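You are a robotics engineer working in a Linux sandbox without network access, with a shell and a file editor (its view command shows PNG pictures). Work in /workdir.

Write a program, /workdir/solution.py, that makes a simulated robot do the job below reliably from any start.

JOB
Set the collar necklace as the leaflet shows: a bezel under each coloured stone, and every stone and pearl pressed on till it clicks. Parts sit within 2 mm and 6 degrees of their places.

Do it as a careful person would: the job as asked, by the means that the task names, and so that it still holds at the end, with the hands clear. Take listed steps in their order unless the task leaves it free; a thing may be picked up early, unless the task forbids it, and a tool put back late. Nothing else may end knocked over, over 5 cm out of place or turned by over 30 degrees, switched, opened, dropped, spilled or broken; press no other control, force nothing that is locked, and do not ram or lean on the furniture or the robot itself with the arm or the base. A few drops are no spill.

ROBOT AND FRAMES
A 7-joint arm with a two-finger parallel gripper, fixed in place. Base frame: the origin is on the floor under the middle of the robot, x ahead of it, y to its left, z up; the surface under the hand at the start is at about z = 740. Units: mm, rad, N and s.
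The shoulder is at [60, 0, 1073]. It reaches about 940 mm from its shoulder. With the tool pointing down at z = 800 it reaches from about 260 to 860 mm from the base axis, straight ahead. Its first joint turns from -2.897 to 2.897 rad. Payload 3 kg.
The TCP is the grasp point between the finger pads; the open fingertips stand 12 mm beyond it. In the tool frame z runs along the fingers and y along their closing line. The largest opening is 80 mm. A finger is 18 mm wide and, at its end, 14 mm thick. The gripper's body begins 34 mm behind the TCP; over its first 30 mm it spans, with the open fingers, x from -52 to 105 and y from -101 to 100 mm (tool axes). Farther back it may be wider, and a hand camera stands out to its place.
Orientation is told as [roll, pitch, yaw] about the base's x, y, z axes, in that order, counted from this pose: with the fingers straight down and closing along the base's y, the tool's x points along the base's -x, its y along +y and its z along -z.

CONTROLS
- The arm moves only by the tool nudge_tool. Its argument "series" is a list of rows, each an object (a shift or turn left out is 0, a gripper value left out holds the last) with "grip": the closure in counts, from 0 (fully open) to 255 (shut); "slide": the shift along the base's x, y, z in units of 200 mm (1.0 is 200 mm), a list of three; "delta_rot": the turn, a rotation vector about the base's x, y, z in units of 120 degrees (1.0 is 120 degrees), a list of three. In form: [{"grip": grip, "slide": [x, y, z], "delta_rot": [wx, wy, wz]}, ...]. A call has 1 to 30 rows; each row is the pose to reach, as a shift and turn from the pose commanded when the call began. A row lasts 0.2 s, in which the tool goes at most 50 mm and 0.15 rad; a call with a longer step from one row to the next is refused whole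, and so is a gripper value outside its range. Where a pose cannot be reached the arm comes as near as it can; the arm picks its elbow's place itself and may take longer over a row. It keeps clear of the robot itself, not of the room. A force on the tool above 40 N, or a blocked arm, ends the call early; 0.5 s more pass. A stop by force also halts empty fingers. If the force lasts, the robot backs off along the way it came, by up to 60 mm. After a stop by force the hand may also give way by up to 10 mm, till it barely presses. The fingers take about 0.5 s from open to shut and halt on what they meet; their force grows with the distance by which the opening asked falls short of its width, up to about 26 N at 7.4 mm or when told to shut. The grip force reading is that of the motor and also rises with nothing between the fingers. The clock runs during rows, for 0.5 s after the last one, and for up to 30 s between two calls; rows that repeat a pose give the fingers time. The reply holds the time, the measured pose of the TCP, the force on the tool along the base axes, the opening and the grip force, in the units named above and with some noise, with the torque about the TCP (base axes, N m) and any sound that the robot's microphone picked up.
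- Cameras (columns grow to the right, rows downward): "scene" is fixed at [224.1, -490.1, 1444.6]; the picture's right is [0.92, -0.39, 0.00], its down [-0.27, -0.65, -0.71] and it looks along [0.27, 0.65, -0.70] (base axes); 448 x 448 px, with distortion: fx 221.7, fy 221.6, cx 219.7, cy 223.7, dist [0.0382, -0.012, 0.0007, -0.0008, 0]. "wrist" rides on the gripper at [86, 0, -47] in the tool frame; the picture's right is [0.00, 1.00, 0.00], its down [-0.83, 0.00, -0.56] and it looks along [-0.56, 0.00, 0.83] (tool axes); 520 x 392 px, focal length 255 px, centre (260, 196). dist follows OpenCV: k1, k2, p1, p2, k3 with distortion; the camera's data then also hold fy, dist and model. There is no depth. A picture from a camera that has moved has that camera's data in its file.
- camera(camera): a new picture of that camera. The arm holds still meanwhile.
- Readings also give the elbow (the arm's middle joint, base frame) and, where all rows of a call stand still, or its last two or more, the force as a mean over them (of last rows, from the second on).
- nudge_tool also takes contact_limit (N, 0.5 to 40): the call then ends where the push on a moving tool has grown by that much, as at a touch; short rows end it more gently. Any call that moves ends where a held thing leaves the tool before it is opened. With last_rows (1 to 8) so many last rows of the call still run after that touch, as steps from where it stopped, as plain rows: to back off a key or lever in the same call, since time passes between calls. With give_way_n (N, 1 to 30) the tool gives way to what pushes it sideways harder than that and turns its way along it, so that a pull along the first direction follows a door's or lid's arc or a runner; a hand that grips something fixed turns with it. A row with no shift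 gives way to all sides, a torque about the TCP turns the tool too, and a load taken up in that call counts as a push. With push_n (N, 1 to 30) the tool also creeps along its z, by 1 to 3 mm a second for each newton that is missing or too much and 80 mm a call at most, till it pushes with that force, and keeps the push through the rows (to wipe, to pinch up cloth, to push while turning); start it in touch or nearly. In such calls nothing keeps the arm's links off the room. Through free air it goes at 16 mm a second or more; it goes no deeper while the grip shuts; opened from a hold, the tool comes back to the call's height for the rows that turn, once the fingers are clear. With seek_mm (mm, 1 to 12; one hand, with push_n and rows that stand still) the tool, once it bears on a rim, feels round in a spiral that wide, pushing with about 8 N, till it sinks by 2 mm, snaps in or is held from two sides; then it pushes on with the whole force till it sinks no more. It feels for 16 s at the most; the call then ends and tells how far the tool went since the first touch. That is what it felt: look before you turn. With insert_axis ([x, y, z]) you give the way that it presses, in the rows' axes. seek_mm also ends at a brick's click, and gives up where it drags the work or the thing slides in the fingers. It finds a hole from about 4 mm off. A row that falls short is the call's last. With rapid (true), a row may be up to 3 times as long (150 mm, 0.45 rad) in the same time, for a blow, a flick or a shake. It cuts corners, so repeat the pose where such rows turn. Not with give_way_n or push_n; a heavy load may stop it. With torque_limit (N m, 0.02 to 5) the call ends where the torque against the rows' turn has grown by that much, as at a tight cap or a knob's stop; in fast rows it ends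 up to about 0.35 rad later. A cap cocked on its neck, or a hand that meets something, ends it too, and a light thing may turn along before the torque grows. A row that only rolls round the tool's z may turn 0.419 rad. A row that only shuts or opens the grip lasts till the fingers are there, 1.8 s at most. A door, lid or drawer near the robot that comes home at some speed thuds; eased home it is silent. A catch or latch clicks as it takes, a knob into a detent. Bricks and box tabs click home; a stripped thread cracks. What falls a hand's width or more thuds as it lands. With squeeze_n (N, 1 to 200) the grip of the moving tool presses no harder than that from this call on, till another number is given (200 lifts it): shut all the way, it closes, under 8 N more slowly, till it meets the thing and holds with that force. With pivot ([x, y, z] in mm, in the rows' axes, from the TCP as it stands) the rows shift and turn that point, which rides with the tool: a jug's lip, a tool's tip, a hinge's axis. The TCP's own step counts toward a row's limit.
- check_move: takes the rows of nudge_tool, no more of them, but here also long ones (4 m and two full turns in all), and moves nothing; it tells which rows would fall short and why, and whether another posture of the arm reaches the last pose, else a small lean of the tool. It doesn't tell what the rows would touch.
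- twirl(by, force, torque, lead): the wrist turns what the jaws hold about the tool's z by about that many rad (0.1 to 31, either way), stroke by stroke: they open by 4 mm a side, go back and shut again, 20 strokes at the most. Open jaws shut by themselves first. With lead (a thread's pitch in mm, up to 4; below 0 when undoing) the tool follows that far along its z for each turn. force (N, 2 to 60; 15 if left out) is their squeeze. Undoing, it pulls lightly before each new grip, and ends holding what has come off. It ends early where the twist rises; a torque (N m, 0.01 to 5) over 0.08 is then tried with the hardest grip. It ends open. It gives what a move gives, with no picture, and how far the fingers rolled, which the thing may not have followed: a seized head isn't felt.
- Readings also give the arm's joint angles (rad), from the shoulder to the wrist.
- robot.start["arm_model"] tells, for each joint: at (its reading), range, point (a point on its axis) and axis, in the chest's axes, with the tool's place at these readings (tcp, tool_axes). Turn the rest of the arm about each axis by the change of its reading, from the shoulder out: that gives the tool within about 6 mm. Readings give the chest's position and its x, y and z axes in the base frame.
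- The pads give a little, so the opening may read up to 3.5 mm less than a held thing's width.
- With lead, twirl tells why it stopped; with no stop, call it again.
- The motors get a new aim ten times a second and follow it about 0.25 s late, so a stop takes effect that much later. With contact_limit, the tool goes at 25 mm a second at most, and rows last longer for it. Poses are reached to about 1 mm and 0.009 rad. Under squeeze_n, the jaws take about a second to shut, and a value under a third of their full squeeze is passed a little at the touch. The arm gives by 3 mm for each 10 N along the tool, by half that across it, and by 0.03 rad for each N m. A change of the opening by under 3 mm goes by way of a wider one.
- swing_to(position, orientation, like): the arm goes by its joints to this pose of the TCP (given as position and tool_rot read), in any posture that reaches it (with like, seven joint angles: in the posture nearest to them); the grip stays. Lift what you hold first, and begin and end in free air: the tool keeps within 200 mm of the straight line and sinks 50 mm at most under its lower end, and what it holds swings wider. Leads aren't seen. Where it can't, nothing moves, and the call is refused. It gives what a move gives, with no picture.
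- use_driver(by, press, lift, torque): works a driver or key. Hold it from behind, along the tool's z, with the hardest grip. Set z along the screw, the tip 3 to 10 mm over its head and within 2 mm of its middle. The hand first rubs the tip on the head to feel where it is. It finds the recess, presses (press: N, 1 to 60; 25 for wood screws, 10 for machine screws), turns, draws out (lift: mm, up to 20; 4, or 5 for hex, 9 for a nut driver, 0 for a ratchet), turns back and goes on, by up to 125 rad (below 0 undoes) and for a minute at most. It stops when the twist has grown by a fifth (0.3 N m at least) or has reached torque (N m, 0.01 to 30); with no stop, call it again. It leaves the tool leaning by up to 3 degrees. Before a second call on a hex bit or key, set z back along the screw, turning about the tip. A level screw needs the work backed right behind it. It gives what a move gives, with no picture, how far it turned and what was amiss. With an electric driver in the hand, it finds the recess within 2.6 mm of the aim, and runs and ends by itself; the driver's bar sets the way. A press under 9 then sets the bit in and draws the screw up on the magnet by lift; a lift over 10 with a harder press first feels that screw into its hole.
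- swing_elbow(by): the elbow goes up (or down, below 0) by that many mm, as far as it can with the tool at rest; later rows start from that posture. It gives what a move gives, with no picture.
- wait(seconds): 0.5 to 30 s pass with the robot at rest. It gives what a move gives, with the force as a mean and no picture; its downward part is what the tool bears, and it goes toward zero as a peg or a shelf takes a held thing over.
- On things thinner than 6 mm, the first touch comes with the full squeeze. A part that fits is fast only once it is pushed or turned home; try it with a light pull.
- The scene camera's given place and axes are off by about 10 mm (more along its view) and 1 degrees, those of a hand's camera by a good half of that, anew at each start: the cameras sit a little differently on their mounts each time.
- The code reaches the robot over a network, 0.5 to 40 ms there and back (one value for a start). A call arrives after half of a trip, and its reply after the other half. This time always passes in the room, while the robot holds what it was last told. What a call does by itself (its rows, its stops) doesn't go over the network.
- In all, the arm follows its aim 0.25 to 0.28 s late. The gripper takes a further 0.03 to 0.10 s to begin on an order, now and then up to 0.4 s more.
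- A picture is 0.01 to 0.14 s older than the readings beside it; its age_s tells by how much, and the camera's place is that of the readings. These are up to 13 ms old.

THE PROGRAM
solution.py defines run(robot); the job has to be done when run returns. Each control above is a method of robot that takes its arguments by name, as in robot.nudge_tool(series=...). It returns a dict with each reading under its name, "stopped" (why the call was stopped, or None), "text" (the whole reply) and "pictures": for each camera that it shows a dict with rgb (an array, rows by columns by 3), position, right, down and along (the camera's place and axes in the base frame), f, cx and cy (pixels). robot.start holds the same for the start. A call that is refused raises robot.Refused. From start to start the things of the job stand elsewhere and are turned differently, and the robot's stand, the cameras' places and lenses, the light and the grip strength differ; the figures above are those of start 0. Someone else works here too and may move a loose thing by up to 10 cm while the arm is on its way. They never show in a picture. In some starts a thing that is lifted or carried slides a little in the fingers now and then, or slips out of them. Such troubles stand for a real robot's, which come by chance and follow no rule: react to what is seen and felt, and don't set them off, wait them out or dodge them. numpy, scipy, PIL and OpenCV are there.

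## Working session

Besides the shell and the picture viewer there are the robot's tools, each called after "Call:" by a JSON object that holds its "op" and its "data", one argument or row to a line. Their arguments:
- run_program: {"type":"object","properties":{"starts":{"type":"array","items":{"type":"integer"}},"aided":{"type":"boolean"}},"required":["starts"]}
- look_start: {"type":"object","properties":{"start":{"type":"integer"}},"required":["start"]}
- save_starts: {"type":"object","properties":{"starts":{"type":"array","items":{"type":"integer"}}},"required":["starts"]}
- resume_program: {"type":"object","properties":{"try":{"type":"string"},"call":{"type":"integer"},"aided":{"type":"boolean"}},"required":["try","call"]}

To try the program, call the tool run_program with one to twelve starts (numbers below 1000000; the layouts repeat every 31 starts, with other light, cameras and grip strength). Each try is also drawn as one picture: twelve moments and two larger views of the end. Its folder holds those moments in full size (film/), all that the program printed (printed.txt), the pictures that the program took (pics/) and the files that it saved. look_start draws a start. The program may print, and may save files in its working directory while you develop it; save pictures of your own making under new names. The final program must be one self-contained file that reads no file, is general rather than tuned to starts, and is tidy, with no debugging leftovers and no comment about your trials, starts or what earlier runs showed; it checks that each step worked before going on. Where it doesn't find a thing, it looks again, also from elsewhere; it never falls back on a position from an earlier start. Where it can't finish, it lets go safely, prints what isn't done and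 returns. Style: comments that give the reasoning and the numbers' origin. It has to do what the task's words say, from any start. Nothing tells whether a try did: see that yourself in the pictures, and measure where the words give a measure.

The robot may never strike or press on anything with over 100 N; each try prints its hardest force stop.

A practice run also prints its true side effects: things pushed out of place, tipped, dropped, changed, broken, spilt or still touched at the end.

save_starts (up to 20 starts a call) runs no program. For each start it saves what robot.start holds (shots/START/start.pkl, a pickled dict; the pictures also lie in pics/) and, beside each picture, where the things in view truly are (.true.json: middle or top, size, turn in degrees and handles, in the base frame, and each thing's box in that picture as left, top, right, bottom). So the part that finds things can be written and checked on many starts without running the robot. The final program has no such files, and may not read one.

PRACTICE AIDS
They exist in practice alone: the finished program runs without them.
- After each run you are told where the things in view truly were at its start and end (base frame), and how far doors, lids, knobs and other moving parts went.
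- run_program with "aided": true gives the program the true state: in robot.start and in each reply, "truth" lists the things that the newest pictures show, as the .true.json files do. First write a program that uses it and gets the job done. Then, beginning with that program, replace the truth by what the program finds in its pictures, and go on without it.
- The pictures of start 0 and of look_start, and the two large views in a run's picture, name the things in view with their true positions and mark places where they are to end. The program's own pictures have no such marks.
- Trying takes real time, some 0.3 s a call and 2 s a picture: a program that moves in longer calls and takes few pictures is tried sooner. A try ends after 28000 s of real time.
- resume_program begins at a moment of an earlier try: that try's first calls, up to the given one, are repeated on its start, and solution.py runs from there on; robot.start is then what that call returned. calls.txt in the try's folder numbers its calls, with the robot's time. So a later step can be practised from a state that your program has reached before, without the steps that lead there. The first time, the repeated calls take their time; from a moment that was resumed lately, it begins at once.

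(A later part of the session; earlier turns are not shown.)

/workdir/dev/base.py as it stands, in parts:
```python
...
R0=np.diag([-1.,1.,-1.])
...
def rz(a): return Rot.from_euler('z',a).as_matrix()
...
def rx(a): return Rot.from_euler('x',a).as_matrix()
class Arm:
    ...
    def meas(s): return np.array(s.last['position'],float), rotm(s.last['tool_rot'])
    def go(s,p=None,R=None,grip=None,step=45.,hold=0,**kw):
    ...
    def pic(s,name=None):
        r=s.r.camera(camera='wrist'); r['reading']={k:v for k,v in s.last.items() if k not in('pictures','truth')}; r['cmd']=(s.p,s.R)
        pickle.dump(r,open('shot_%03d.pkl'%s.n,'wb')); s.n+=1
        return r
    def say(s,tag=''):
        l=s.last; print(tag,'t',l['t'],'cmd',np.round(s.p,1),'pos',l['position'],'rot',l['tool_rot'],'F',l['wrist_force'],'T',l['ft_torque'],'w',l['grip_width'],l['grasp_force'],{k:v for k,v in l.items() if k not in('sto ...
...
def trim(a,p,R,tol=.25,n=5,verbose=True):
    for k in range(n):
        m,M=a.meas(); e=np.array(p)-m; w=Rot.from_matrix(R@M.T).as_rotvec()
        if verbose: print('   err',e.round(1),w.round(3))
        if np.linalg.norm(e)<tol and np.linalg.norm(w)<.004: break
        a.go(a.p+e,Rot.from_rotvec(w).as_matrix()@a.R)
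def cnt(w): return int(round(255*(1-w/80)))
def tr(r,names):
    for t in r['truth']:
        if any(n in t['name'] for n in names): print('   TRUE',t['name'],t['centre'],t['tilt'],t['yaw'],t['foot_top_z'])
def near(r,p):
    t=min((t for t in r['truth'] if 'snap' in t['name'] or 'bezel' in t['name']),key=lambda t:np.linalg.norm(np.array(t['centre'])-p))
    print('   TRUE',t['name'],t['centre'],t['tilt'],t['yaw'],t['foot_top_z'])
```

View /workdir/view/a.png

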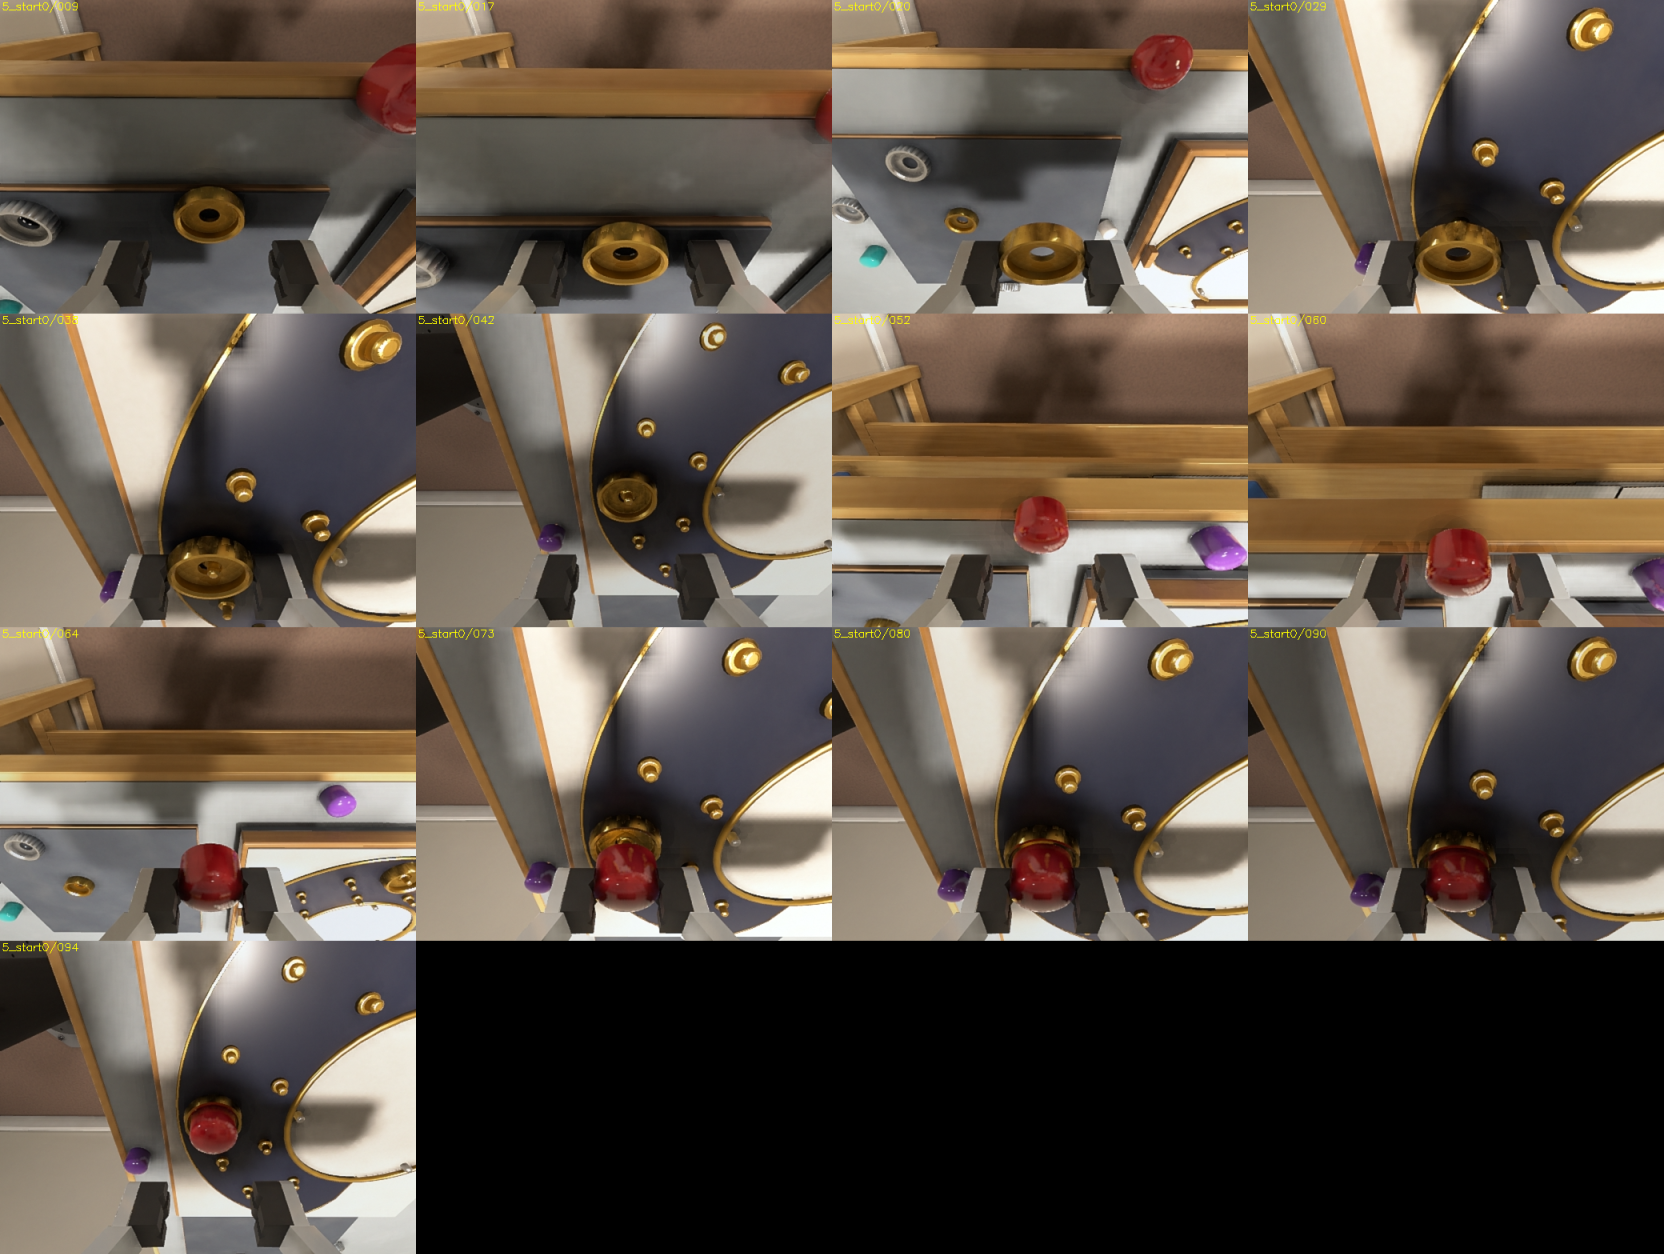

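```bash
cd /workdir; cat dev/base.py > solution.py; cat >> solution.py <<'E'
O=np.array([406.09,427.35,0]); BY=np.radians(45.46)
def stud(r,deg):
    a=BY+np.pi-np.radians(deg); return O+r*np.array([np.cos(a),np.sin(a),0])
def run(robot):
    a=Arm(robot)
    def brief(tag,S):
        l=a.last; e=(np.array(l['position'])-S)@a.R
        print(tag,'t',l['t'],'off',e[:2].round(1),'z',l['position'][2],'F',l['wrist_force'],'w',l['grip_width'],l.get('heard',''),(l['stopped'] or '')[:150])
    def fetch(P,tipz,w,yaw):
        R=rz(yaw)@R0
        a.go([P[0],P[1],840],R,grip=cnt(w+16)); 
        a.go([P[0],P[1],tipz+12+20]); a.pic()
        a.go(a.p-[0,0,20],step=10); trim(a,[P[0],P[1],tipz+12],R,tol=.6,verbose=False); a.say('down')
        a.go(grip=255,hold=3)
        a.go(a.p+[0,0,70]); a.say('lifted'); near(a.pic(),a.p)
    def over(S,z,yaw):
        R=rz(yaw)@R0
        a.go([S[0],S[1],830],R); a.go([S[0],S[1],z])
    def off(w,S):
        a.go(grip=cnt(w+6),hold=2); a.go(a.p+[0,0,40]); near(a.pic(),S+[0,0,778]); a.go(a.p+[0,0,30])
    def seek(S,n=12,mm=3):
        a.last=robot.nudge_tool(series=[dict(grip=255)]*3,push_n=n,seek_mm=mm); a.p,a.R=a.meas(); brief('seek',S); print([l for l in a.last['text'].split('\n')[12:]])
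    fetch([571,175],748,28,BY)
    S=stud(111.7,43); over(S,792,BY-np.radians(43+90-10)+np.pi)
    R=a.R
    for o in (0,.5,1,1.5,2,2.5,3,4):
        a.go(S+R[:,0]*o+[0,0,791],R); a.go(a.p-[0,0,14],step=3,contact_limit=3); brief('bezel %.1f'%o,S)
    a.go(S+R[:,0]*3+[0,0,790],R); seek(S,8); near(a.pic(),a.p)
    off(28,S)
    fetch([330,256],747.5,20,BY)
    over(S,798,BY-np.radians(43+90-10)+np.pi)
    for o in (4,3,2.5,2,1.5):
        a.go(S+R[:,0]*o+[0,0,797],R); a.go(a.p-[0,0,9],step=2,contact_limit=2.5); brief('stone %.1f'%o,S)
    a.go(S+R[:,0]*2.5+[0,0,796],R); seek(S); near(a.pic(),a.p)
    a.go(a.p+[0,0,2],hold=2); brief('pull',S);a.go(a.p+[0,0,1],hold=2); brief('pull',S); a.go(a.p-[0,0,3],hold=2); brief('back',S)
    off(20,S)
    a.go([150,600,930],rz(BY)@R0); r=a.pic(); tr(r,['pearl'])
    ps=[t for t in r['truth'] if 'pearl' in t['name'] and t['tilt']==0 and t['centre'][1]>400]
    for t,deg,o,sk in zip(ps,(17,-17,-53.7),(2.5,1.5,0),(1,0,0)):
        fetch(t['centre'],t['foot_top_z'][0]+4,15,BY)
        S=stud(79.8,deg); over(S,794,BY-np.radians(deg)); R=a.R
        a.go(S+R[:,0]*o+[0,0,792],R)
        if sk: seek(S)
        else:
            a.go(a.p-[0,0,14],step=2,contact_limit=12); brief('pearl %.1f'%o,S)
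        near(a.pic(),a.p); off(15,S)
E
```

```text
(no output)
```

Call:
{"op": "run_program", "data": {
  "starts": [0],
  "aided": true
}}

```text
start 0: the program ran to its end; ended at 144 s after 136 calls; force stops 0; side effects: none; picture: runs/006_start0/film.png
truly, at the start (base frame, mm): bezel middle [637.0, 100.0, 744.0], turned 79.0 degrees; bezel middle [571.0, 175.0, 750.0], turned 33.0 degrees; large bezel middle [474.0, 173.0, 750.0], turned 26.0 degrees; bezel middle [642.0, 290.0, 748.0], turned 47.0 degrees; bezel middle [127.0, 471.0, 744.0], turned 114.0 degrees; bezel middle [543.0, 113.0, 750.0], turned 51.0 degrees; snap stone middle [302.0, 619.0, 755.0], turned -64.0 degrees; large snap stone middle [385.0, 177.0, 749.0], turned 15.0 degrees; snap stone middle [690.0, 142.0, 749.0], turned 110.0 degrees; snap stone middle [330.0, 256.0, 749.0], turned -107.0 degrees; snap pearl middle [487.0, 279.0, 748.0], turned -26.0 degrees; collar necklace middle [381.0, 401.0, 769.0], turned -45.0 degrees; setting block middle [382.0, 403.0, 756.0], turned -45.0 degrees; leaflet middle [513.0, 656.0, 873.0], turned -55.0 degrees; bead board middle [184.0, 594.0, 743.0], turned -45.0 degrees; bead board middle [573.0, 205.0, 743.0], turned -45.0 degrees
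truly, at the end (base frame, mm): bezel middle [637.0, 100.0, 744.0], turned 79.0 degrees; bezel middle [295.0, 422.0, 770.0], turned 94.0 degrees; large bezel middle [474.0, 173.0, 750.0], turned 26.0 degrees; bezel middle [127.0, 471.0, 744.0], turned 114.0 degrees; bezel middle [543.0, 113.0, 750.0], turned 51.0 degrees; snap stone middle [179.0, 500.0, 755.0], turned -109.0 degrees; snap stone middle [6.0, 662.0, 749.0], turned -98.0 degrees; large snap stone middle [385.0, 177.0, 749.0], turned 15.0 degrees; snap stone middle [295.0, 421.0, 778.0], turned -43.0 degrees; snap pearl middle [487.0, 279.0, 748.0], turned -26.0 degrees; snap pearl middle [337.0, 388.0, 776.0], turned 103.0 degrees; snap pearl middle [371.0, 356.0, 776.0], turned -86.0 degrees; snap pearl middle [409.0, 348.0, 773.0], turned 94.0 degrees; collar necklace middle [381.0, 401.0, 769.0], turned -44.0 degrees; setting block middle [382.0, 403.0, 756.0], turned -45.0 degrees; bead board middle [573.0, 205.0, 743.0], turned -45.0 degrees
truly, parts that move: white carton back bottom flap turns from 90 (shut) to 0 (open) degrees: 0 at the start, 0 to 0 on the way, 0 at the end; white carton front bottom flap turns from 90 (shut) to 0 (open) degrees: 0 at the start, 0 to 0 on the way, 0 at the end; white carton left bottom flap turns from 90 (shut) to 0 (open) degrees: 0 at the start, 0 to 0 on the way, 0 at the end
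-0.01, 0.0, 0.02] w 31.3 0.0 {}
lifted t 96.4 cmd [185.6 544.6 831.5] pos [187.1, 544.0, 829.1] rot [-0.005, -0.004, 0.8] F [-0.6, 0.0, -0.7] T [0.05, 0.02, 0.0] w 13.6 26.2 {}
   TRUE snap pearl [188.0, 545.0, 820.0] 0 120.0 [814.0, 827.0]
seek t 101.8 off [-3.3 -1.4] z 784.4 F [0.0, 0.4, -0.3] w 13.6 snap stopped in row 3: it sank and bears again, or is held from two sides; the commanded pose is now the measured one
['chest position: [-0.1, -0.0, 1073.2]', 'chest axes: [[1.0, 0.0, 0.0], [0.0, 1.0, 0.0], [0.0, 0.0, 1.0]]', 'heard: snap', 'stopped in row 3: it sank and bears again, or is held from two sides; the commanded pose is now the measured one']
   TRUE snap pearl [337.0, 388.0, 776.0] 0 103.0 [769.0, 782.0]
   TRUE snap pearl [337.0, 388.0, 776.0] 0 103.0 [769.0, 782.0]
down t 112.6 cmd [ 77.5 629.1 762.1] pos [78.0, 629.2, 762.6] rot [0.0, 0.002, 0.792] F [-0.3, -0.2, -0.5] T [-0.01, -0.01, 0.01] w 30.7 0.0 {}
lifted t 115.1 cmd [ 77.5 629.1 832.1] pos [78.1, 630.3, 832.4] rot [0.0, 0.002, 0.792] F [0.2, -0.4, 0.1] T [0.0, 0.02, 0.02] w 13.7 25.6 {}
   TRUE snap pearl [78.0, 630.0, 823.0] 0 -105.0 [817.0, 830.0]
STOP stopped in row 7: the force on the tool changed by as much as was asked; the commanded pose now lies on the row's line, as far along as the tool got
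pearl 1.5 t 121.0 off [-3.4 -3.1] z 784.8 F [3.7, -1.6, 0.1] w 13.7 snap stopped in row 7: the force on the tool changed by as much as was asked; the commanded pose now lies on the row's line, as far along as the tool got
   TRUE snap pearl [371.0, 356.0, 776.0] 0 -86.0 [769.0, 783.0]
   TRUE snap pearl [371.0, 356.0, 776.0] 0 -86.0 [769.0, 783.0]
down t 133.4 cmd [112.6 608.1 762.4] pos [110.5, 606.6, 762.5] rot [0.004, -0.002, 0.794] F [-0.5, -0.2, -0.3] T [0.01, -0.01, -0.02] w 30.7 0.0 {}
lifted t 135.9 cmd [112.6 608.1 832.4] pos [109.7, 605.9, 831.9] rot [0.002, -0.002, 0.794] F [0.5, -0.1, -0.6] T [0.03, 0.01, 0.0] w 14.4 0.9 {}
   TRUE snap pearl [110.0, 606.0, 823.0] 0 121.0 [816.0, 829.0]
STOP stopped in row 5: the force on the tool changed by as much as was asked; the commanded pose now lies on the row's line, as far along as the tool got
pearl 0.0 t 141.2 off [3.8 0.9] z 789.7 F [-0.3, -1.3, 1.1] w 14.1  stopped in row 5: the force on the tool changed by as much as was asked; the commanded pose now lies on the row's line, as far along as the tool got
   TRUE snap pearl [416.0, 348.0, 781.0] 2 174.0 [774.0, 787.0]
   TRUE snap pearl [409.0, 348.0, 773.0] 90 94.0 [764.0, 782.0]
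```

```bash
cd /workdir; grep -v ^STOP runs/006_start0/printed.txt | cut -c1-330 | sed 's/the commanded pose now.*//; s/the force on the tool changed by as much as was asked//'
```

```text
down t 8.1 cmd [571.2 174.3 759. ] pos [570.7, 174.3, 758.9] rot [0.002, 0.0, 0.799] F [0.6, 0.1, 0.2] T [0.0, -0.01, 0.0] w 43.9 0.1 {}
lifted t 10.5 cmd [571.2 174.3 829. ] pos [568.7, 175.0, 829.4] rot [0.0, 0.005, 0.799] F [-0.1, 0.4, -0.8] T [-0.01, 0.02, -0.05] w 27.2 26.4 {}
   TRUE bezel [569.0, 175.0, 821.0] 0 33.0 [817.0, 824.0]
bezel 0.0 t 17.8 off [-0.3 -0.6] z 778.6 F [-0.1, -0.5, -0.3] w 27.2  stopped in row 5: ; 
bezel 0.5 t 20.0 off [ 0.7 -0.4] z 778.3 F [0.9, 1.4, 1.7] w 27.1  
bezel 1.0 t 22.4 off [ 1.1 -2. ] z 780.5 F [-0.5, 0.4, 0.7] w 27.1  stopped in row 5: ; 
bezel 1.5 t 25.0 off [-1.3 -1.5] z 778.9 F [1.5, 2.5, -1.4] w 27.1  stopped in row 5: ; 
bezel 2.0 t 27.3 off [6.5 1.7] z 782.7 F [-0.4, 0.5, 0.1] w 27.1  stopped in row 5: ; 
bezel 2.5 t 29.4 off [2.2 1.6] z 784.9 F [-0.1, 0.8, 0.5] w 27.1  stopped in row 4: ; 
bezel 3.0 t 31.8 off [2.  1.5] z 781.2 F [-0.6, -0.1, -0.2] w 27.1  stopped in row 5: ; 
bezel 4.0 t 33.7 off [4.4 1.6] z 786.3 F [1.1, -0.2, 0.3] w 27.1  stopped in row 4: ; 
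seek t 41.9 off [-1.2 -3.5] z 778.3 F [0.9, 0.5, 0.4] w 27.1  stopped in row 3: it sank and bears again, or is held from two sides; the commanded pose is now the measured one
['chest position: [-0.1, 0.1, 1073.2]', 'chest axes: [[1.0, 0.0001, 0.0], [-0.0001, 1.0, 0.0], [0.0, 0.0, 1.0]]', 'stopped in row 3: it sank and bears again, or is held from two sides; the commanded pose is now the measured one']
   TRUE bezel [294.0, 423.0, 770.0] 0 92.0 [766.0, 774.0]
   TRUE bezel [294.0, 423.0, 770.0] 0 92.0 [766.0, 774.0]
down t 52.5 cmd [329.6 256.7 759.3] pos [329.3, 255.9, 758.9] rot [0.0, 0.0, 0.793] F [-0.2, 0.4, 0.3] T [0.0, -0.02, -0.03] w 35.9 0.1 {}
lifted t 55.0 cmd [329.6 256.7 829.3] pos [328.6, 258.8, 829.8] rot [0.0, 0.002, 0.793] F [0.4, 0.4, 0.4] T [0.03, -0.02, 0.0] w 18.4 25.8 {}
   TRUE snap stone [329.0, 259.0, 819.0] 0 -107.0 [811.0, 828.0]
stone 4.0 t 60.1 off [ 4.9 -2.2] z 793.0 F [-0.2, 0.1, 1.5] w 18.1  stopped in row 5: ; 
stone 3.0 t 62.3 off [ 5.2 -0.1] z 793.2 F [-0.3, -0.1, 1.8] w 18.1  stopped in row 5: ; 
stone 2.5 t 64.3 off [0.8 3.5] z 793.2 F [-0.5, -0.3, -0.4] w 18.1  stopped in row 4: ; 
stone 2.0 t 66.9 off [ 2.1 -2.3] z 788.3 F [2.2, 0.5, 0.5] w 18.1  stopped in row 5: ; 
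stone 1.5 t 69.1 off [-1.5  2.8] z 791.9 F [0.2, 0.3, 0.1] w 18.1  stopped in row 5: ; 
seek t 79.1 off [ -2.9 -12.3] z 786.9 F [0.2, 0.5, 0.8] w 18.0  stopped in row 3: it sank and bears again, or is held from two sides; the commanded pose is now the measured one
['chest position: [-0.1, -0.0, 1073.2]', 'chest axes: [[1.0, 0.0, 0.0], [0.0, 1.0, 0.0], [0.0, 0.0, 1.0]]', 'stopped in row 3: it sank and bears again, or is held from two sides; the commanded pose is now the measured one']
   TRUE snap stone [295.0, 421.0, 778.0] 1 -43.0 [769.0, 787.0]
pull t 80.2 off [ -3.5 -12.2] z 788.1 F [2.1, -0.3, -0.1] w 18.0  
pull t 81.4 off [ -3.3 -12.2] z 789.0 F [3.0, -0.5, -0.4] w 18.0  
back t 82.5 off [ -2.9 -12. ] z 786.9 F [2.9, 2.4, 3.2] w 18.0  
   TRUE snap stone [295.0, 421.0, 778.0] 1 -43.0 [769.0, 787.0]
   TRUE snap pearl [186.0, 545.0, 753.0] 0 121.0 [746.0, 759.0]
   TRUE snap pearl [78.0, 629.0, 753.0] 0 -106.0 [746.0, 759.0]
   TRUE snap pearl [110.0, 607.0, 753.0] 0 122.0 [746.0, 759.0]
down t 93.9 cmd [185.6 544.6 761.5] pos [185.6, 544.1, 761.6] rot [-0.007, 0.0, 0.799] F [-0.6, -0.1, 0.8] T [-0.01, 0.0, 0.02] w 31.3 0.0 {}
lifted t 96.4 cmd [185.6 544.6 831.5] pos [187.1, 544.0, 829.1] rot [-0.005, -0.004, 0.8] F [-0.6, 0.0, -0.7] T [0.05, 0.02, 0.0] w 13.6 26.2 {}
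   TRUE snap pearl [188.0, 545.0, 820.0] 0 120.0 [814.0, 827.0]
seek t 101.8 off [-3.3 -1.4] z 784.4 F [0.0, 0.4, -0.3] w 13.6 snap stopped in row 3: it sank and bears again, or is held from two sides; the commanded pose is now the measured one
['chest position: [-0.1, -0.0, 1073.2]', 'chest axes: [[1.0, 0.0, 0.0], [0.0, 1.0, 0.0], [0.0, 0.0, 1.0]]', 'heard: snap', 'stopped in row 3: it sank and bears again, or is held from two sides; the commanded pose is now the measured one']
   TRUE snap pearl [337.0, 388.0, 776.0] 0 103.0 [769.0, 782.0]
   TRUE snap pearl [337.0, 388.0, 776.0] 0 103.0 [769.0, 782.0]
down t 112.6 cmd [ 77.5 629.1 762.1] pos [78.0, 629.2, 762.6] rot [0.0, 0.002, 0.792] F [-0.3, -0.2, -0.5] T [-0.01, -0.01, 0.01] w 30.7 0.0 {}
lifted t 115.1 cmd [ 77.5 629.1 832.1] pos [78.1, 630.3, 832.4] rot [0.0, 0.002, 0.792] F [0.2, -0.4, 0.1] T [0.0, 0.02, 0.02] w 13.7 25.6 {}
   TRUE snap pearl [78.0, 630.0, 823.0] 0 -105.0 [817.0, 830.0]
pearl 1.5 t 121.0 off [-3.4 -3.1] z 784.8 F [3.7, -1.6, 0.1] w 13.7 snap stopped in row 7: ; 
   TRUE snap pearl [371.0, 356.0, 776.0] 0 -86.0 [769.0, 783.0]
   TRUE snap pearl [371.0, 356.0, 776.0] 0 -86.0 [769.0, 783.0]
down t 133.4 cmd [112.6 608.1 762.4] pos [110.5, 606.6, 762.5] rot [0.004, -0.002, 0.794] F [-0.5, -0.2, -0.3] T [0.01, -0.01, -0.02] w 30.7 0.0 {}
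lifted t 135.9 cmd [112.6 608.1 832.4] pos [109.7, 605.9, 831.9] rot [0.002, -0.002, 0.794] F [0.5, -0.1, -0.6] T [0.03, 0.01, 0.0] w 14.4 0.9 {}
   TRUE snap pearl [110.0, 606.0, 823.0] 0 121.0 [816.0, 829.0]
pearl 0.0 t 141.2 off [3.8 0.9] z 789.7 F [-0.3, -1.3, 1.1] w 14.1  stopped in row 5: ; 
   TRUE snap pearl [416.0, 348.0, 781.0] 2 174.0 [774.0, 787.0]
   TRUE snap pearl [409.0, 348.0, 773.0] 90 94.0 [764.0, 782.0]
```

```bash
cd /workdir; cat dev/base.py > solution.py; cat >> solution.py <<'E'
import time
def run(robot):
    a=Arm(robot); t0=time.time()
    def b(tag):
        m,M=a.meas(); print(tag,'wall %.1f t %.1f'%(time.time()-t0,a.last['t']),'cmd',a.p.round(1),'err',(m-a.p).round(1),(Rot.from_matrix(M@a.R.T).as_rotvec()*1000).round(0))
    a.go([400,300,900],rz(.5)@R0); b('big')
    a.go(); b('still'); a.go(hold=3); b('still')
    for k in range(6): a.go(a.p+[.2,0,0]); b('x.2')
    for k in range(6): a.go(a.p+[0,0,-2]); b('z2')
    for k in range(4): a.go(a.p+[0,0,-10]); b('z10')
    for k in range(4): a.go(a.p+[0,0,10],step=2); b('z10/5')
    for k in range(4): a.go(a.p+[0,0,-10],hold=2); b('z10 hold')
    for k in range(4): a.go(a.p+[0,0,10],contact_limit=5); b('z10 lim')
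    for k in range(4): a.go(a.p+[0,100*(-1)**k,0],hold=3); b('y100 hold')
    for k in range(6): a.go(R=rx(.002)@a.R); b('rx2')
    a.pic(); b('pic'); a.pic(); b('pic'); robot.camera(camera='scene'); b('scene')
    print(robot.check_move(series=[dict(slide=[3,0,-.6])])); b('check')
E
```

```text
(no output)
```

Call:
{"op": "run_program", "data": {
  "starts": [0,1]
}}

```text
start 0: the program ran to its end; ended at 41 s after 45 calls; force stops 0; side effects: none; picture: runs/007_start0/film.png
truly, at the start (base frame, mm): bezel middle [637.0, 100.0, 744.0], turned 79.0 degrees; bezel middle [571.0, 175.0, 750.0], turned 33.0 degrees; large bezel middle [474.0, 173.0, 750.0], turned 26.0 degrees; bezel middle [642.0, 290.0, 748.0], turned 47.0 degrees; bezel middle [127.0, 471.0, 744.0], turned 114.0 degrees; bezel middle [543.0, 113.0, 750.0], turned 51.0 degrees; snap stone middle [302.0, 619.0, 755.0], turned -64.0 degrees; large snap stone middle [385.0, 177.0, 749.0], turned 15.0 degrees; snap stone middle [690.0, 142.0, 749.0], turned 110.0 degrees; snap stone middle [330.0, 256.0, 749.0], turned -107.0 degrees; snap pearl middle [487.0, 279.0, 748.0], turned -26.0 degrees; collar necklace middle [381.0, 401.0, 769.0], turned -45.0 degrees; setting block middle [382.0, 403.0, 756.0], turned -45.0 degrees; leaflet middle [513.0, 656.0, 873.0], turned -55.0 degrees; bead board middle [184.0, 594.0, 743.0], turned -45.0 degrees; bead board middle [573.0, 205.0, 743.0], turned -45.0 degrees
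truly, at the end (base frame, mm): bezel middle [637.0, 100.0, 744.0], turned 79.0 degrees; bezel middle [571.0, 175.0, 750.0], turned 33.0 degrees; large bezel middle [474.0, 173.0, 750.0], turned 26.0 degrees; bezel middle [642.0, 290.0, 748.0], turned 47.0 degrees; bezel middle [127.0, 471.0, 744.0], turned 114.0 degrees; bezel middle [543.0, 113.0, 750.0], turned 51.0 degrees; large snap stone middle [385.0, 177.0, 749.0], turned 15.0 degrees; snap stone middle [690.0, 142.0, 749.0], turned 110.0 degrees; snap stone middle [330.0, 256.0, 749.0], turned -107.0 degrees; snap pearl middle [487.0, 279.0, 748.0], turned -26.0 degrees; collar necklace middle [381.0, 401.0, 769.0], turned -45.0 degrees; setting block middle [382.0, 403.0, 756.0], turned -45.0 degrees; bead board middle [573.0, 205.0, 743.0], turned -45.0 degrees; white carton back bottom flap middle [393.0, 393.0, 546.0], turned to 0.0 degrees (shut 90.0, open 0.0); leaflet middle [513.0, 656.0, 873.0], turned -55.0 degrees; bead board middle [184.0, 594.0, 743.0], turned -45.0 degrees
truly, parts that move: white carton back bottom flap turns from 90 (shut) to 0 (open) degrees: 0 at the start, 0 to 0 on the way, 0 at the end
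[401.2 300.  848. ] err [1.2 0.1 1.3] [0. 0. 1.]
z10/5 wall 37.8 t 16.6 cmd [401.2 300.  858. ] err [-0.3  0.2  1. ] [0. 0. 1.]
z10/5 wall 41.4 t 18.1 cmd [401.2 300.  868. ] err [ 0.5  0.4 -0.4] [0. 0. 1.]
z10/5 wall 44.3 t 19.7 cmd [401.2 300.  878. ] err [0.1 0.1 0.4] [-2. -1.  1.]
z10/5 wall 47.4 t 21.2 cmd [401.2 300.  888. ] err [ 0.  -0.1  0.1] [-2. -1.  1.]
z10 hold wall 49.7 t 22.4 cmd [401.2 300.  878. ] err [ 0.2 -0.1 -0.3] [0. 0. 1.]
z10 hold wall 52.6 t 23.5 cmd [401.2 300.  868. ] err [-0.1 -0.8 -0.1] [0. 0. 1.]
z10 hold wall 54.8 t 24.6 cmd [401.2 300.  858. ] err [ 0.3 -0.3 -0.6] [0. 0. 1.]
z10 hold wall 57.3 t 25.7 cmd [401.2 300.  848. ] err [-1.  -0.7 -0.1] [-2. -1.  1.]
z10 lim wall 59.3 t 26.7 cmd [401.2 300.  858. ] err [-1.1 -0.9 -0.6] [-2. -1.  1.]
z10 lim wall 61.2 t 27.6 cmd [401.2 300.  868. ] err [-1.  -1.   0.2] [-2. -1.  1.]
z10 lim wall 63.5 t 28.5 cmd [401.2 300.  878. ] err [-0.3  0.9 -0.3] [-2. -1.  1.]
z10 lim wall 65.5 t 29.5 cmd [401.2 300.  888. ] err [-0.5  0.   0.7] [0. 0. 1.]
y100 hold wall 68.7 t 31.2 cmd [401.2 400.  888. ] err [ 0.3  1.  -0.5] [-3.  1.  1.]
y100 hold wall 72.3 t 32.9 cmd [401.2 300.  888. ] err [ 0.3 -0.4  1. ] [-2. -1.  1.]
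y100 hold wall 76.4 t 34.7 cmd [401.2 400.  888. ] err [-0.8 -0.1 -0.7] [-1.  2.  1.]
y100 hold wall 80.2 t 36.4 cmd [401.2 300.  888. ] err [ 1.1 -1.  -1.5] [-2. -1.  1.]
rx2 wall 81.6 t 37.1 cmd [401.2 300.  888. ] err [ 0.8 -2.4 -0.6] [-2. -0.  1.]
rx2 wall 83.3 t 37.8 cmd [401.2 300.  888. ] err [ 0.8 -2.2 -0.7] [-4. -0.  1.]
rx2 wall 85.1 t 38.6 cmd [401.2 300.  888. ] err [ 0.9 -1.  -0.7] [ 1. -2.  1.]
rx2 wall 87.3 t 39.3 cmd [401.2 300.  888. ] err [ 1.  -0.9 -0.6] [-0. -4.  1.]
rx2 wall 88.6 t 40.0 cmd [401.2 300.  888. ] err [ 0.  -0.6  0.3] [-2. -4.  1.]
rx2 wall 90.2 t 40.8 cmd [401.2 300.  888. ] err [ 0.1 -0.7  0.2] [-5. -2.  1.]
pic wall 91.5 t 40.8 cmd [401.2 300.  888. ] err [ 0.1 -0.7  0.2] [-5. -2.  1.]
pic wall 92.4 t 40.8 cmd [401.2 300.  888. ] err [ 0.1 -0.7  0.2] [-5. -2.  1.]
scene wall 94.2 t 40.8 cmd [401.2 300.  888. ] err [ 0.1 -0.7  0.2] [-5. -2.  1.]
{'stopped': None, 'text': 'would fall short: row 1 (row 1: the arm is stretched; short by 197.0 mm and 0.0 rad; no clear posture reaches the last pose from here)', 'would fall short': 'row 1 (row 1: the arm is stretched; short by 197.0 mm and 0.0 rad; no clear posture reaches the last pose from here)', 'pictures': {}}
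check wall 95.3 t 40.8 cmd [401.2 300.  888. ] err [ 0.1 -0.7  0.2] [-5. -2.  1.]

start 1: the program ran to its end; ended at 41 s after 45 calls; force stops 0; side effects: none; picture: runs/007_start1/film.png
truly, at the start (base frame, mm): bezel middle [604.0, -60.0, 749.0], turned 79.0 degrees; bezel middle [383.0, 398.0, 747.0], turned 133.0 degrees; large bezel middle [603.0, -322.0, 744.0], turned 88.0 degrees; bezel middle [365.0, -178.0, 744.0], turned 39.0 degrees; bezel middle [572.0, 291.0, 750.0], turned 9.0 degrees; bezel middle [641.0, -239.0, 744.0], turned 96.0 degrees; snap stone middle [652.0, 388.0, 749.0], turned -172.0 degrees; snap stone middle [605.0, 558.0, 749.0], turned 100.0 degrees; snap stone middle [593.0, 391.0, 755.0], turned -73.0 degrees; large snap stone middle [368.0, -252.0, 749.0], turned 58.0 degrees; snap stone middle [480.0, -187.0, 755.0], turned -175.0 degrees; snap stone middle [657.0, 534.0, 749.0], turned -96.0 degrees; snap stone middle [539.0, -185.0, 755.0], turned -70.0 degrees; snap pearl middle [553.0, -67.0, 753.0], turned -108.0 degrees; snap pearl middle [383.0, 329.0, 747.0], turned -46.0 degrees; snap pearl middle [420.0, 545.0, 747.0], turned 48.0 degrees
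truly, at the end (base frame, mm): bezel middle [604.0, -60.0, 749.0], turned 79.0 degrees; bezel middle [383.0, 398.0, 747.0], turned 133.0 degrees; large bezel middle [603.0, -322.0, 744.0], turned 88.0 degrees; bezel middle [572.0, 291.0, 750.0], turned 9.0 degrees; bezel middle [641.0, -239.0, 744.0], turned 96.0 degrees; snap stone middle [652.0, 388.0, 749.0], turned -172.0 degrees; snap stone middle [605.0, 558.0, 749.0], turned 100.0 degrees; snap stone middle [593.0, 391.0, 755.0], turned -73.0 degrees; snap stone middle [657.0, 534.0, 749.0], turned -96.0 degrees; snap stone middle [539.0, -185.0, 755.0], turned -70.0 degrees; snap pearl middle [383.0, 329.0, 747.0], turned -46.0 degrees; snap pearl middle [420.0, 545.0, 747.0], turned 48.0 degrees; snap pearl middle [388.0, 445.0, 747.0], turned 93.0 degrees; bead board middle [500.0, 390.0, 743.0], turned -90.0 degrees; collar necklace middle [503.0, 115.0, 769.0], turned -90.0 degrees; setting block middle [505.0, 115.0, 756.0], turned -90.0 degrees
 300.  848. ] err [0.6 0.3 0.5] [ 3.  4. -3.]
z10/5 wall 39.9 t 17.1 cmd [401.2 300.  858. ] err [0.  0.  0.1] [ 4.  2. -1.]
z10/5 wall 43.1 t 18.6 cmd [401.2 300.  868. ] err [ 0.1 -0.2  0.9] [ 3.  4. -3.]
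z10/5 wall 46.2 t 20.1 cmd [401.2 300.  878. ] err [ 0.3 -0.2  0.2] [ 4.  2. -3.]
z10/5 wall 49.3 t 21.6 cmd [401.2 300.  888. ] err [ 0.2 -0.1  0.3] [ 4.  2. -3.]
z10 hold wall 52.3 t 22.8 cmd [401.2 300.  878. ] err [ 0.1 -0.1 -0.1] [ 3.  4. -3.]
z10 hold wall 54.5 t 23.9 cmd [401.2 300.  868. ] err [-0.2 -0.2  1.1] [ 3.  4. -3.]
z10 hold wall 56.8 t 25.0 cmd [401.2 300.  858. ] err [ 0.1  0.  -0.1] [ 3.  4. -1.]
z10 hold wall 58.8 t 26.1 cmd [401.2 300.  848. ] err [0.  0.1 0.6] [ 3.  4. -3.]
z10 lim wall 60.7 t 27.0 cmd [401.2 300.  858. ] err [0.  0.  0.5] [ 3.  3. -1.]
z10 lim wall 63.1 t 28.0 cmd [401.2 300.  868. ] err [-0.2 -0.2  0.2] [ 2.  3. -2.]
z10 lim wall 65.1 t 28.9 cmd [401.2 300.  878. ] err [0.2 0.1 0.4] [ 3.  1. -1.]
z10 lim wall 67.2 t 29.8 cmd [401.2 300.  888. ] err [-0.1  0.3  0.1] [ 3.  1. -1.]
y100 hold wall 70.7 t 31.5 cmd [401.2 400.  888. ] err [ 1.  -0.2 -0.1] [ 2.  3. -1.]
y100 hold wall 74.2 t 33.2 cmd [401.2 300.  888. ] err [1.2 0.2 1.1] [ 1.  3. -1.]
y100 hold wall 78.3 t 35.0 cmd [401.2 400.  888. ] err [1.1 0.6 0.5] [ 1.  3. -1.]
y100 hold wall 82.1 t 36.7 cmd [401.2 300.  888. ] err [ 0.5 -0.1 -0.2] [ 1.  3. -1.]
rx2 wall 83.8 t 37.4 cmd [401.2 300.  888. ] err [ 0.5 -0.1 -0.2] [-1.  3. -1.]
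rx2 wall 85.3 t 38.1 cmd [401.2 300.  888. ] err [ 0.5 -0.1 -0.2] [-3.  3. -1.]
rx2 wall 86.7 t 38.9 cmd [401.2 300.  888. ] err [ 0.5 -0.1 -0.2] [-5.  3. -1.]
rx2 wall 88.9 t 39.6 cmd [401.2 300.  888. ] err [ 0.5 -0.3 -0.2] [ 3.  3. -1.]
rx2 wall 90.6 t 40.3 cmd [401.2 300.  888. ] err [ 0.5 -0.2 -0.2] [ 1.  3. -1.]
rx2 wall 92.0 t 41.0 cmd [401.2 300.  888. ] err [ 0.5 -0.2 -0.2] [-1.  3. -1.]
pic wall 93.2 t 41.0 cmd [401.2 300.  888. ] err [ 0.5 -0.2 -0.2] [-1.  3. -1.]
pic wall 94.2 t 41.0 cmd [401.2 300.  888. ] err [ 0.5 -0.2 -0.2] [-1.  3. -1.]
scene wall 95.4 t 41.0 cmd [401.2 300.  888. ] err [ 0.5 -0.2 -0.2] [-1.  3. -1.]
{'stopped': None, 'text': 'would fall short: row 1 (row 1: the arm is stretched; short by 198.0 mm and 0.0 rad; no clear posture reaches the last pose from here)', 'would fall short': 'row 1 (row 1: the arm is stretched; short by 198.0 mm and 0.0 rad; no clear posture reaches the last pose from here)', 'pictures': {}}
check wall 96.8 t 41.0 cmd [401.2 300.  888. ] err [ 0.5 -0.2 -0.2] [-1.  3. -1.]
```

```bash
cd /workdir; cat runs/007_start0/printed.txt; tail -n 3 runs/008_start1/printed.txt | cut -c1-80
```

```text
big wall 3.1 t 1.4 cmd [400. 300. 900.] err [-0.2  0.7 -3.4] [-1.  2.  2.]
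still wall 4.9 t 2.1 cmd [400. 300. 900.] err [ 0.   0.7 -2.5] [0. 0. 1.]
still wall 7.5 t 3.4 cmd [400. 300. 900.] err [ 0.   0.7 -2.5] [0. 0. 1.]
x.2 wall 9.1 t 4.1 cmd [400.2 300.  900. ] err [-0.2  0.6 -1.4] [0. 0. 1.]
x.2 wall 10.6 t 4.9 cmd [400.4 300.  900. ] err [-0.4  0.6 -1.5] [0. 0. 1.]
x.2 wall 12.1 t 5.6 cmd [400.6 300.  900. ] err [-0.7  0.5 -0.4] [0. 0. 1.]
x.2 wall 14.5 t 6.3 cmd [400.8 300.  900. ] err [-0.9  0.5 -0.5] [0. 0. 1.]
x.2 wall 16.0 t 7.1 cmd [401. 300. 900.] err [ 0.1  0.2 -0.7] [0. 0. 1.]
x.2 wall 17.9 t 7.8 cmd [401.2 300.  900. ] err [-0.2  0.1  0.6] [0. 0. 1.]
z2 wall 19.2 t 8.5 cmd [401.2 300.  898. ] err [-0.4 -0.9  0.4] [0. 0. 1.]
z2 wall 20.9 t 9.3 cmd [401.2 300.  896. ] err [-0.3 -0.4 -0.2] [0. 0. 1.]
z2 wall 22.6 t 10.0 cmd [401.2 300.  894. ] err [-0.2 -0.4  0.7] [0. 0. 1.]
z2 wall 24.3 t 10.7 cmd [401.2 300.  892. ] err [-0.2  0.1 -0.4] [-1.  2.  1.]
z2 wall 26.5 t 11.4 cmd [401.2 300.  890. ] err [-0.1 -0.1 -0.6] [0. 0. 1.]
z2 wall 28.1 t 12.2 cmd [401.2 300.  888. ] err [-0.1 -0.2  0.2] [0. 0. 1.]
z10 wall 29.7 t 12.9 cmd [401.2 300.  878. ] err [ 0.5  1.1 -1. ] [-1.  2.  1.]
z10 wall 31.4 t 13.6 cmd [401.2 300.  868. ] err [ 0.3 -0.1  0.2] [-1.  2.  1.]
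z10 wall 33.0 t 14.4 cmd [401.2 300.  858. ] err [ 1.3 -0.2  0.8] [0. 0. 1.]
z10 wall 34.7 t 15.1 cmd [401.2 300.  848. ] err [1.2 0.1 1.3] [0. 0. 1.]
z10/5 wall 37.8 t 16.6 cmd [401.2 300.  858. ] err [-0.3  0.2  1. ] [0. 0. 1.]
z10/5 wall 41.4 t 18.1 cmd [401.2 300.  868. ] err [ 0.5  0.4 -0.4] [0. 0. 1.]
z10/5 wall 44.3 t 19.7 cmd [401.2 300.  878. ] err [0.1 0.1 0.4] [-2. -1.  1.]
z10/5 wall 47.4 t 21.2 cmd [401.2 300.  888. ] err [ 0.  -0.1  0.1] [-2. -1.  1.]
z10 hold wall 49.7 t 22.4 cmd [401.2 300.  878. ] err [ 0.2 -0.1 -0.3] [0. 0. 1.]
z10 hold wall 52.6 t 23.5 cmd [401.2 300.  868. ] err [-0.1 -0.8 -0.1] [0. 0. 1.]
z10 hold wall 54.8 t 24.6 cmd [401.2 300.  858. ] err [ 0.3 -0.3 -0.6] [0. 0. 1.]
z10 hold wall 57.3 t 25.7 cmd [401.2 300.  848. ] err [-1.  -0.7 -0.1] [-2. -1.  1.]
z10 lim wall 59.3 t 26.7 cmd [401.2 300.  858. ] err [-1.1 -0.9 -0.6] [-2. -1.  1.]
z10 lim wall 61.2 t 27.6 cmd [401.2 300.  868. ] err [-1.  -1.   0.2] [-2. -1.  1.]
z10 lim wall 63.5 t 28.5 cmd [401.2 300.  878. ] err [-0.3  0.9 -0.3] [-2. -1.  1.]
z10 lim wall 65.5 t 29.5 cmd [401.2 300.  888. ] err [-0.5  0.   0.7] [0. 0. 1.]
y100 hold wall 68.7 t 31.2 cmd [401.2 400.  888. ] err [ 0.3  1.  -0.5] [-3.  1.  1.]
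y100 hold wall 72.3 t 32.9 cmd [401.2 300.  888. ] err [ 0.3 -0.4  1. ] [-2. -1.  1.]
y100 hold wall 76.4 t 34.7 cmd [401.2 400.  888. ] err [-0.8 -0.1 -0.7] [-1.  2.  1.]
y100 hold wall 80.2 t 36.4 cmd [401.2 300.  888. ] err [ 1.1 -1.  -1.5] [-2. -1.  1.]
rx2 wall 81.6 t 37.1 cmd [401.2 300.  888. ] err [ 0.8 -2.4 -0.6] [-2. -0.  1.]
rx2 wall 83.3 t 37.8 cmd [401.2 300.  888. ] err [ 0.8 -2.2 -0.7] [-4. -0.  1.]
rx2 wall 85.1 t 38.6 cmd [401.2 300.  888. ] err [ 0.9 -1.  -0.7] [ 1. -2.  1.]
rx2 wall 87.3 t 39.3 cmd [401.2 300.  888. ] err [ 1.  -0.9 -0.6] [-0. -4.  1.]
rx2 wall 88.6 t 40.0 cmd [401.2 300.  888. ] err [ 0.  -0.6  0.3] [-2. -4.  1.]
rx2 wall 90.2 t 40.8 cmd [401.2 300.  888. ] err [ 0.1 -0.7  0.2] [-5. -2.  1.]
pic wall 91.5 t 40.8 cmd [401.2 300.  888. ] err [ 0.1 -0.7  0.2] [-5. -2.  1.]
pic wall 92.4 t 40.8 cmd [401.2 300.  888. ] err [ 0.1 -0.7  0.2] [-5. -2.  1.]
scene wall 94.2 t 40.8 cmd [401.2 300.  888. ] err [ 0.1 -0.7  0.2] [-5. -2.  1.]
{'stopped': None, 'text': 'would fall short: row 1 (row 1: the arm is stretched; short by 197.0 mm and 0.0 rad; no clear posture reaches the last pose from here)', 'would fall short': 'row 1 (row 1: the arm is stretched; short by 197.0 mm and 0.0 rad; no clear posture reaches the last pose from here)', 'pictures': {}}
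check wall 95.3 t 40.8 cmd [401.2 300.  888. ] err [ 0.1 -0.7  0.2] [-5. -2.  1.]tail: cannot open 'runs/008_start1/printed.txt' for reading: No such file or directory
```

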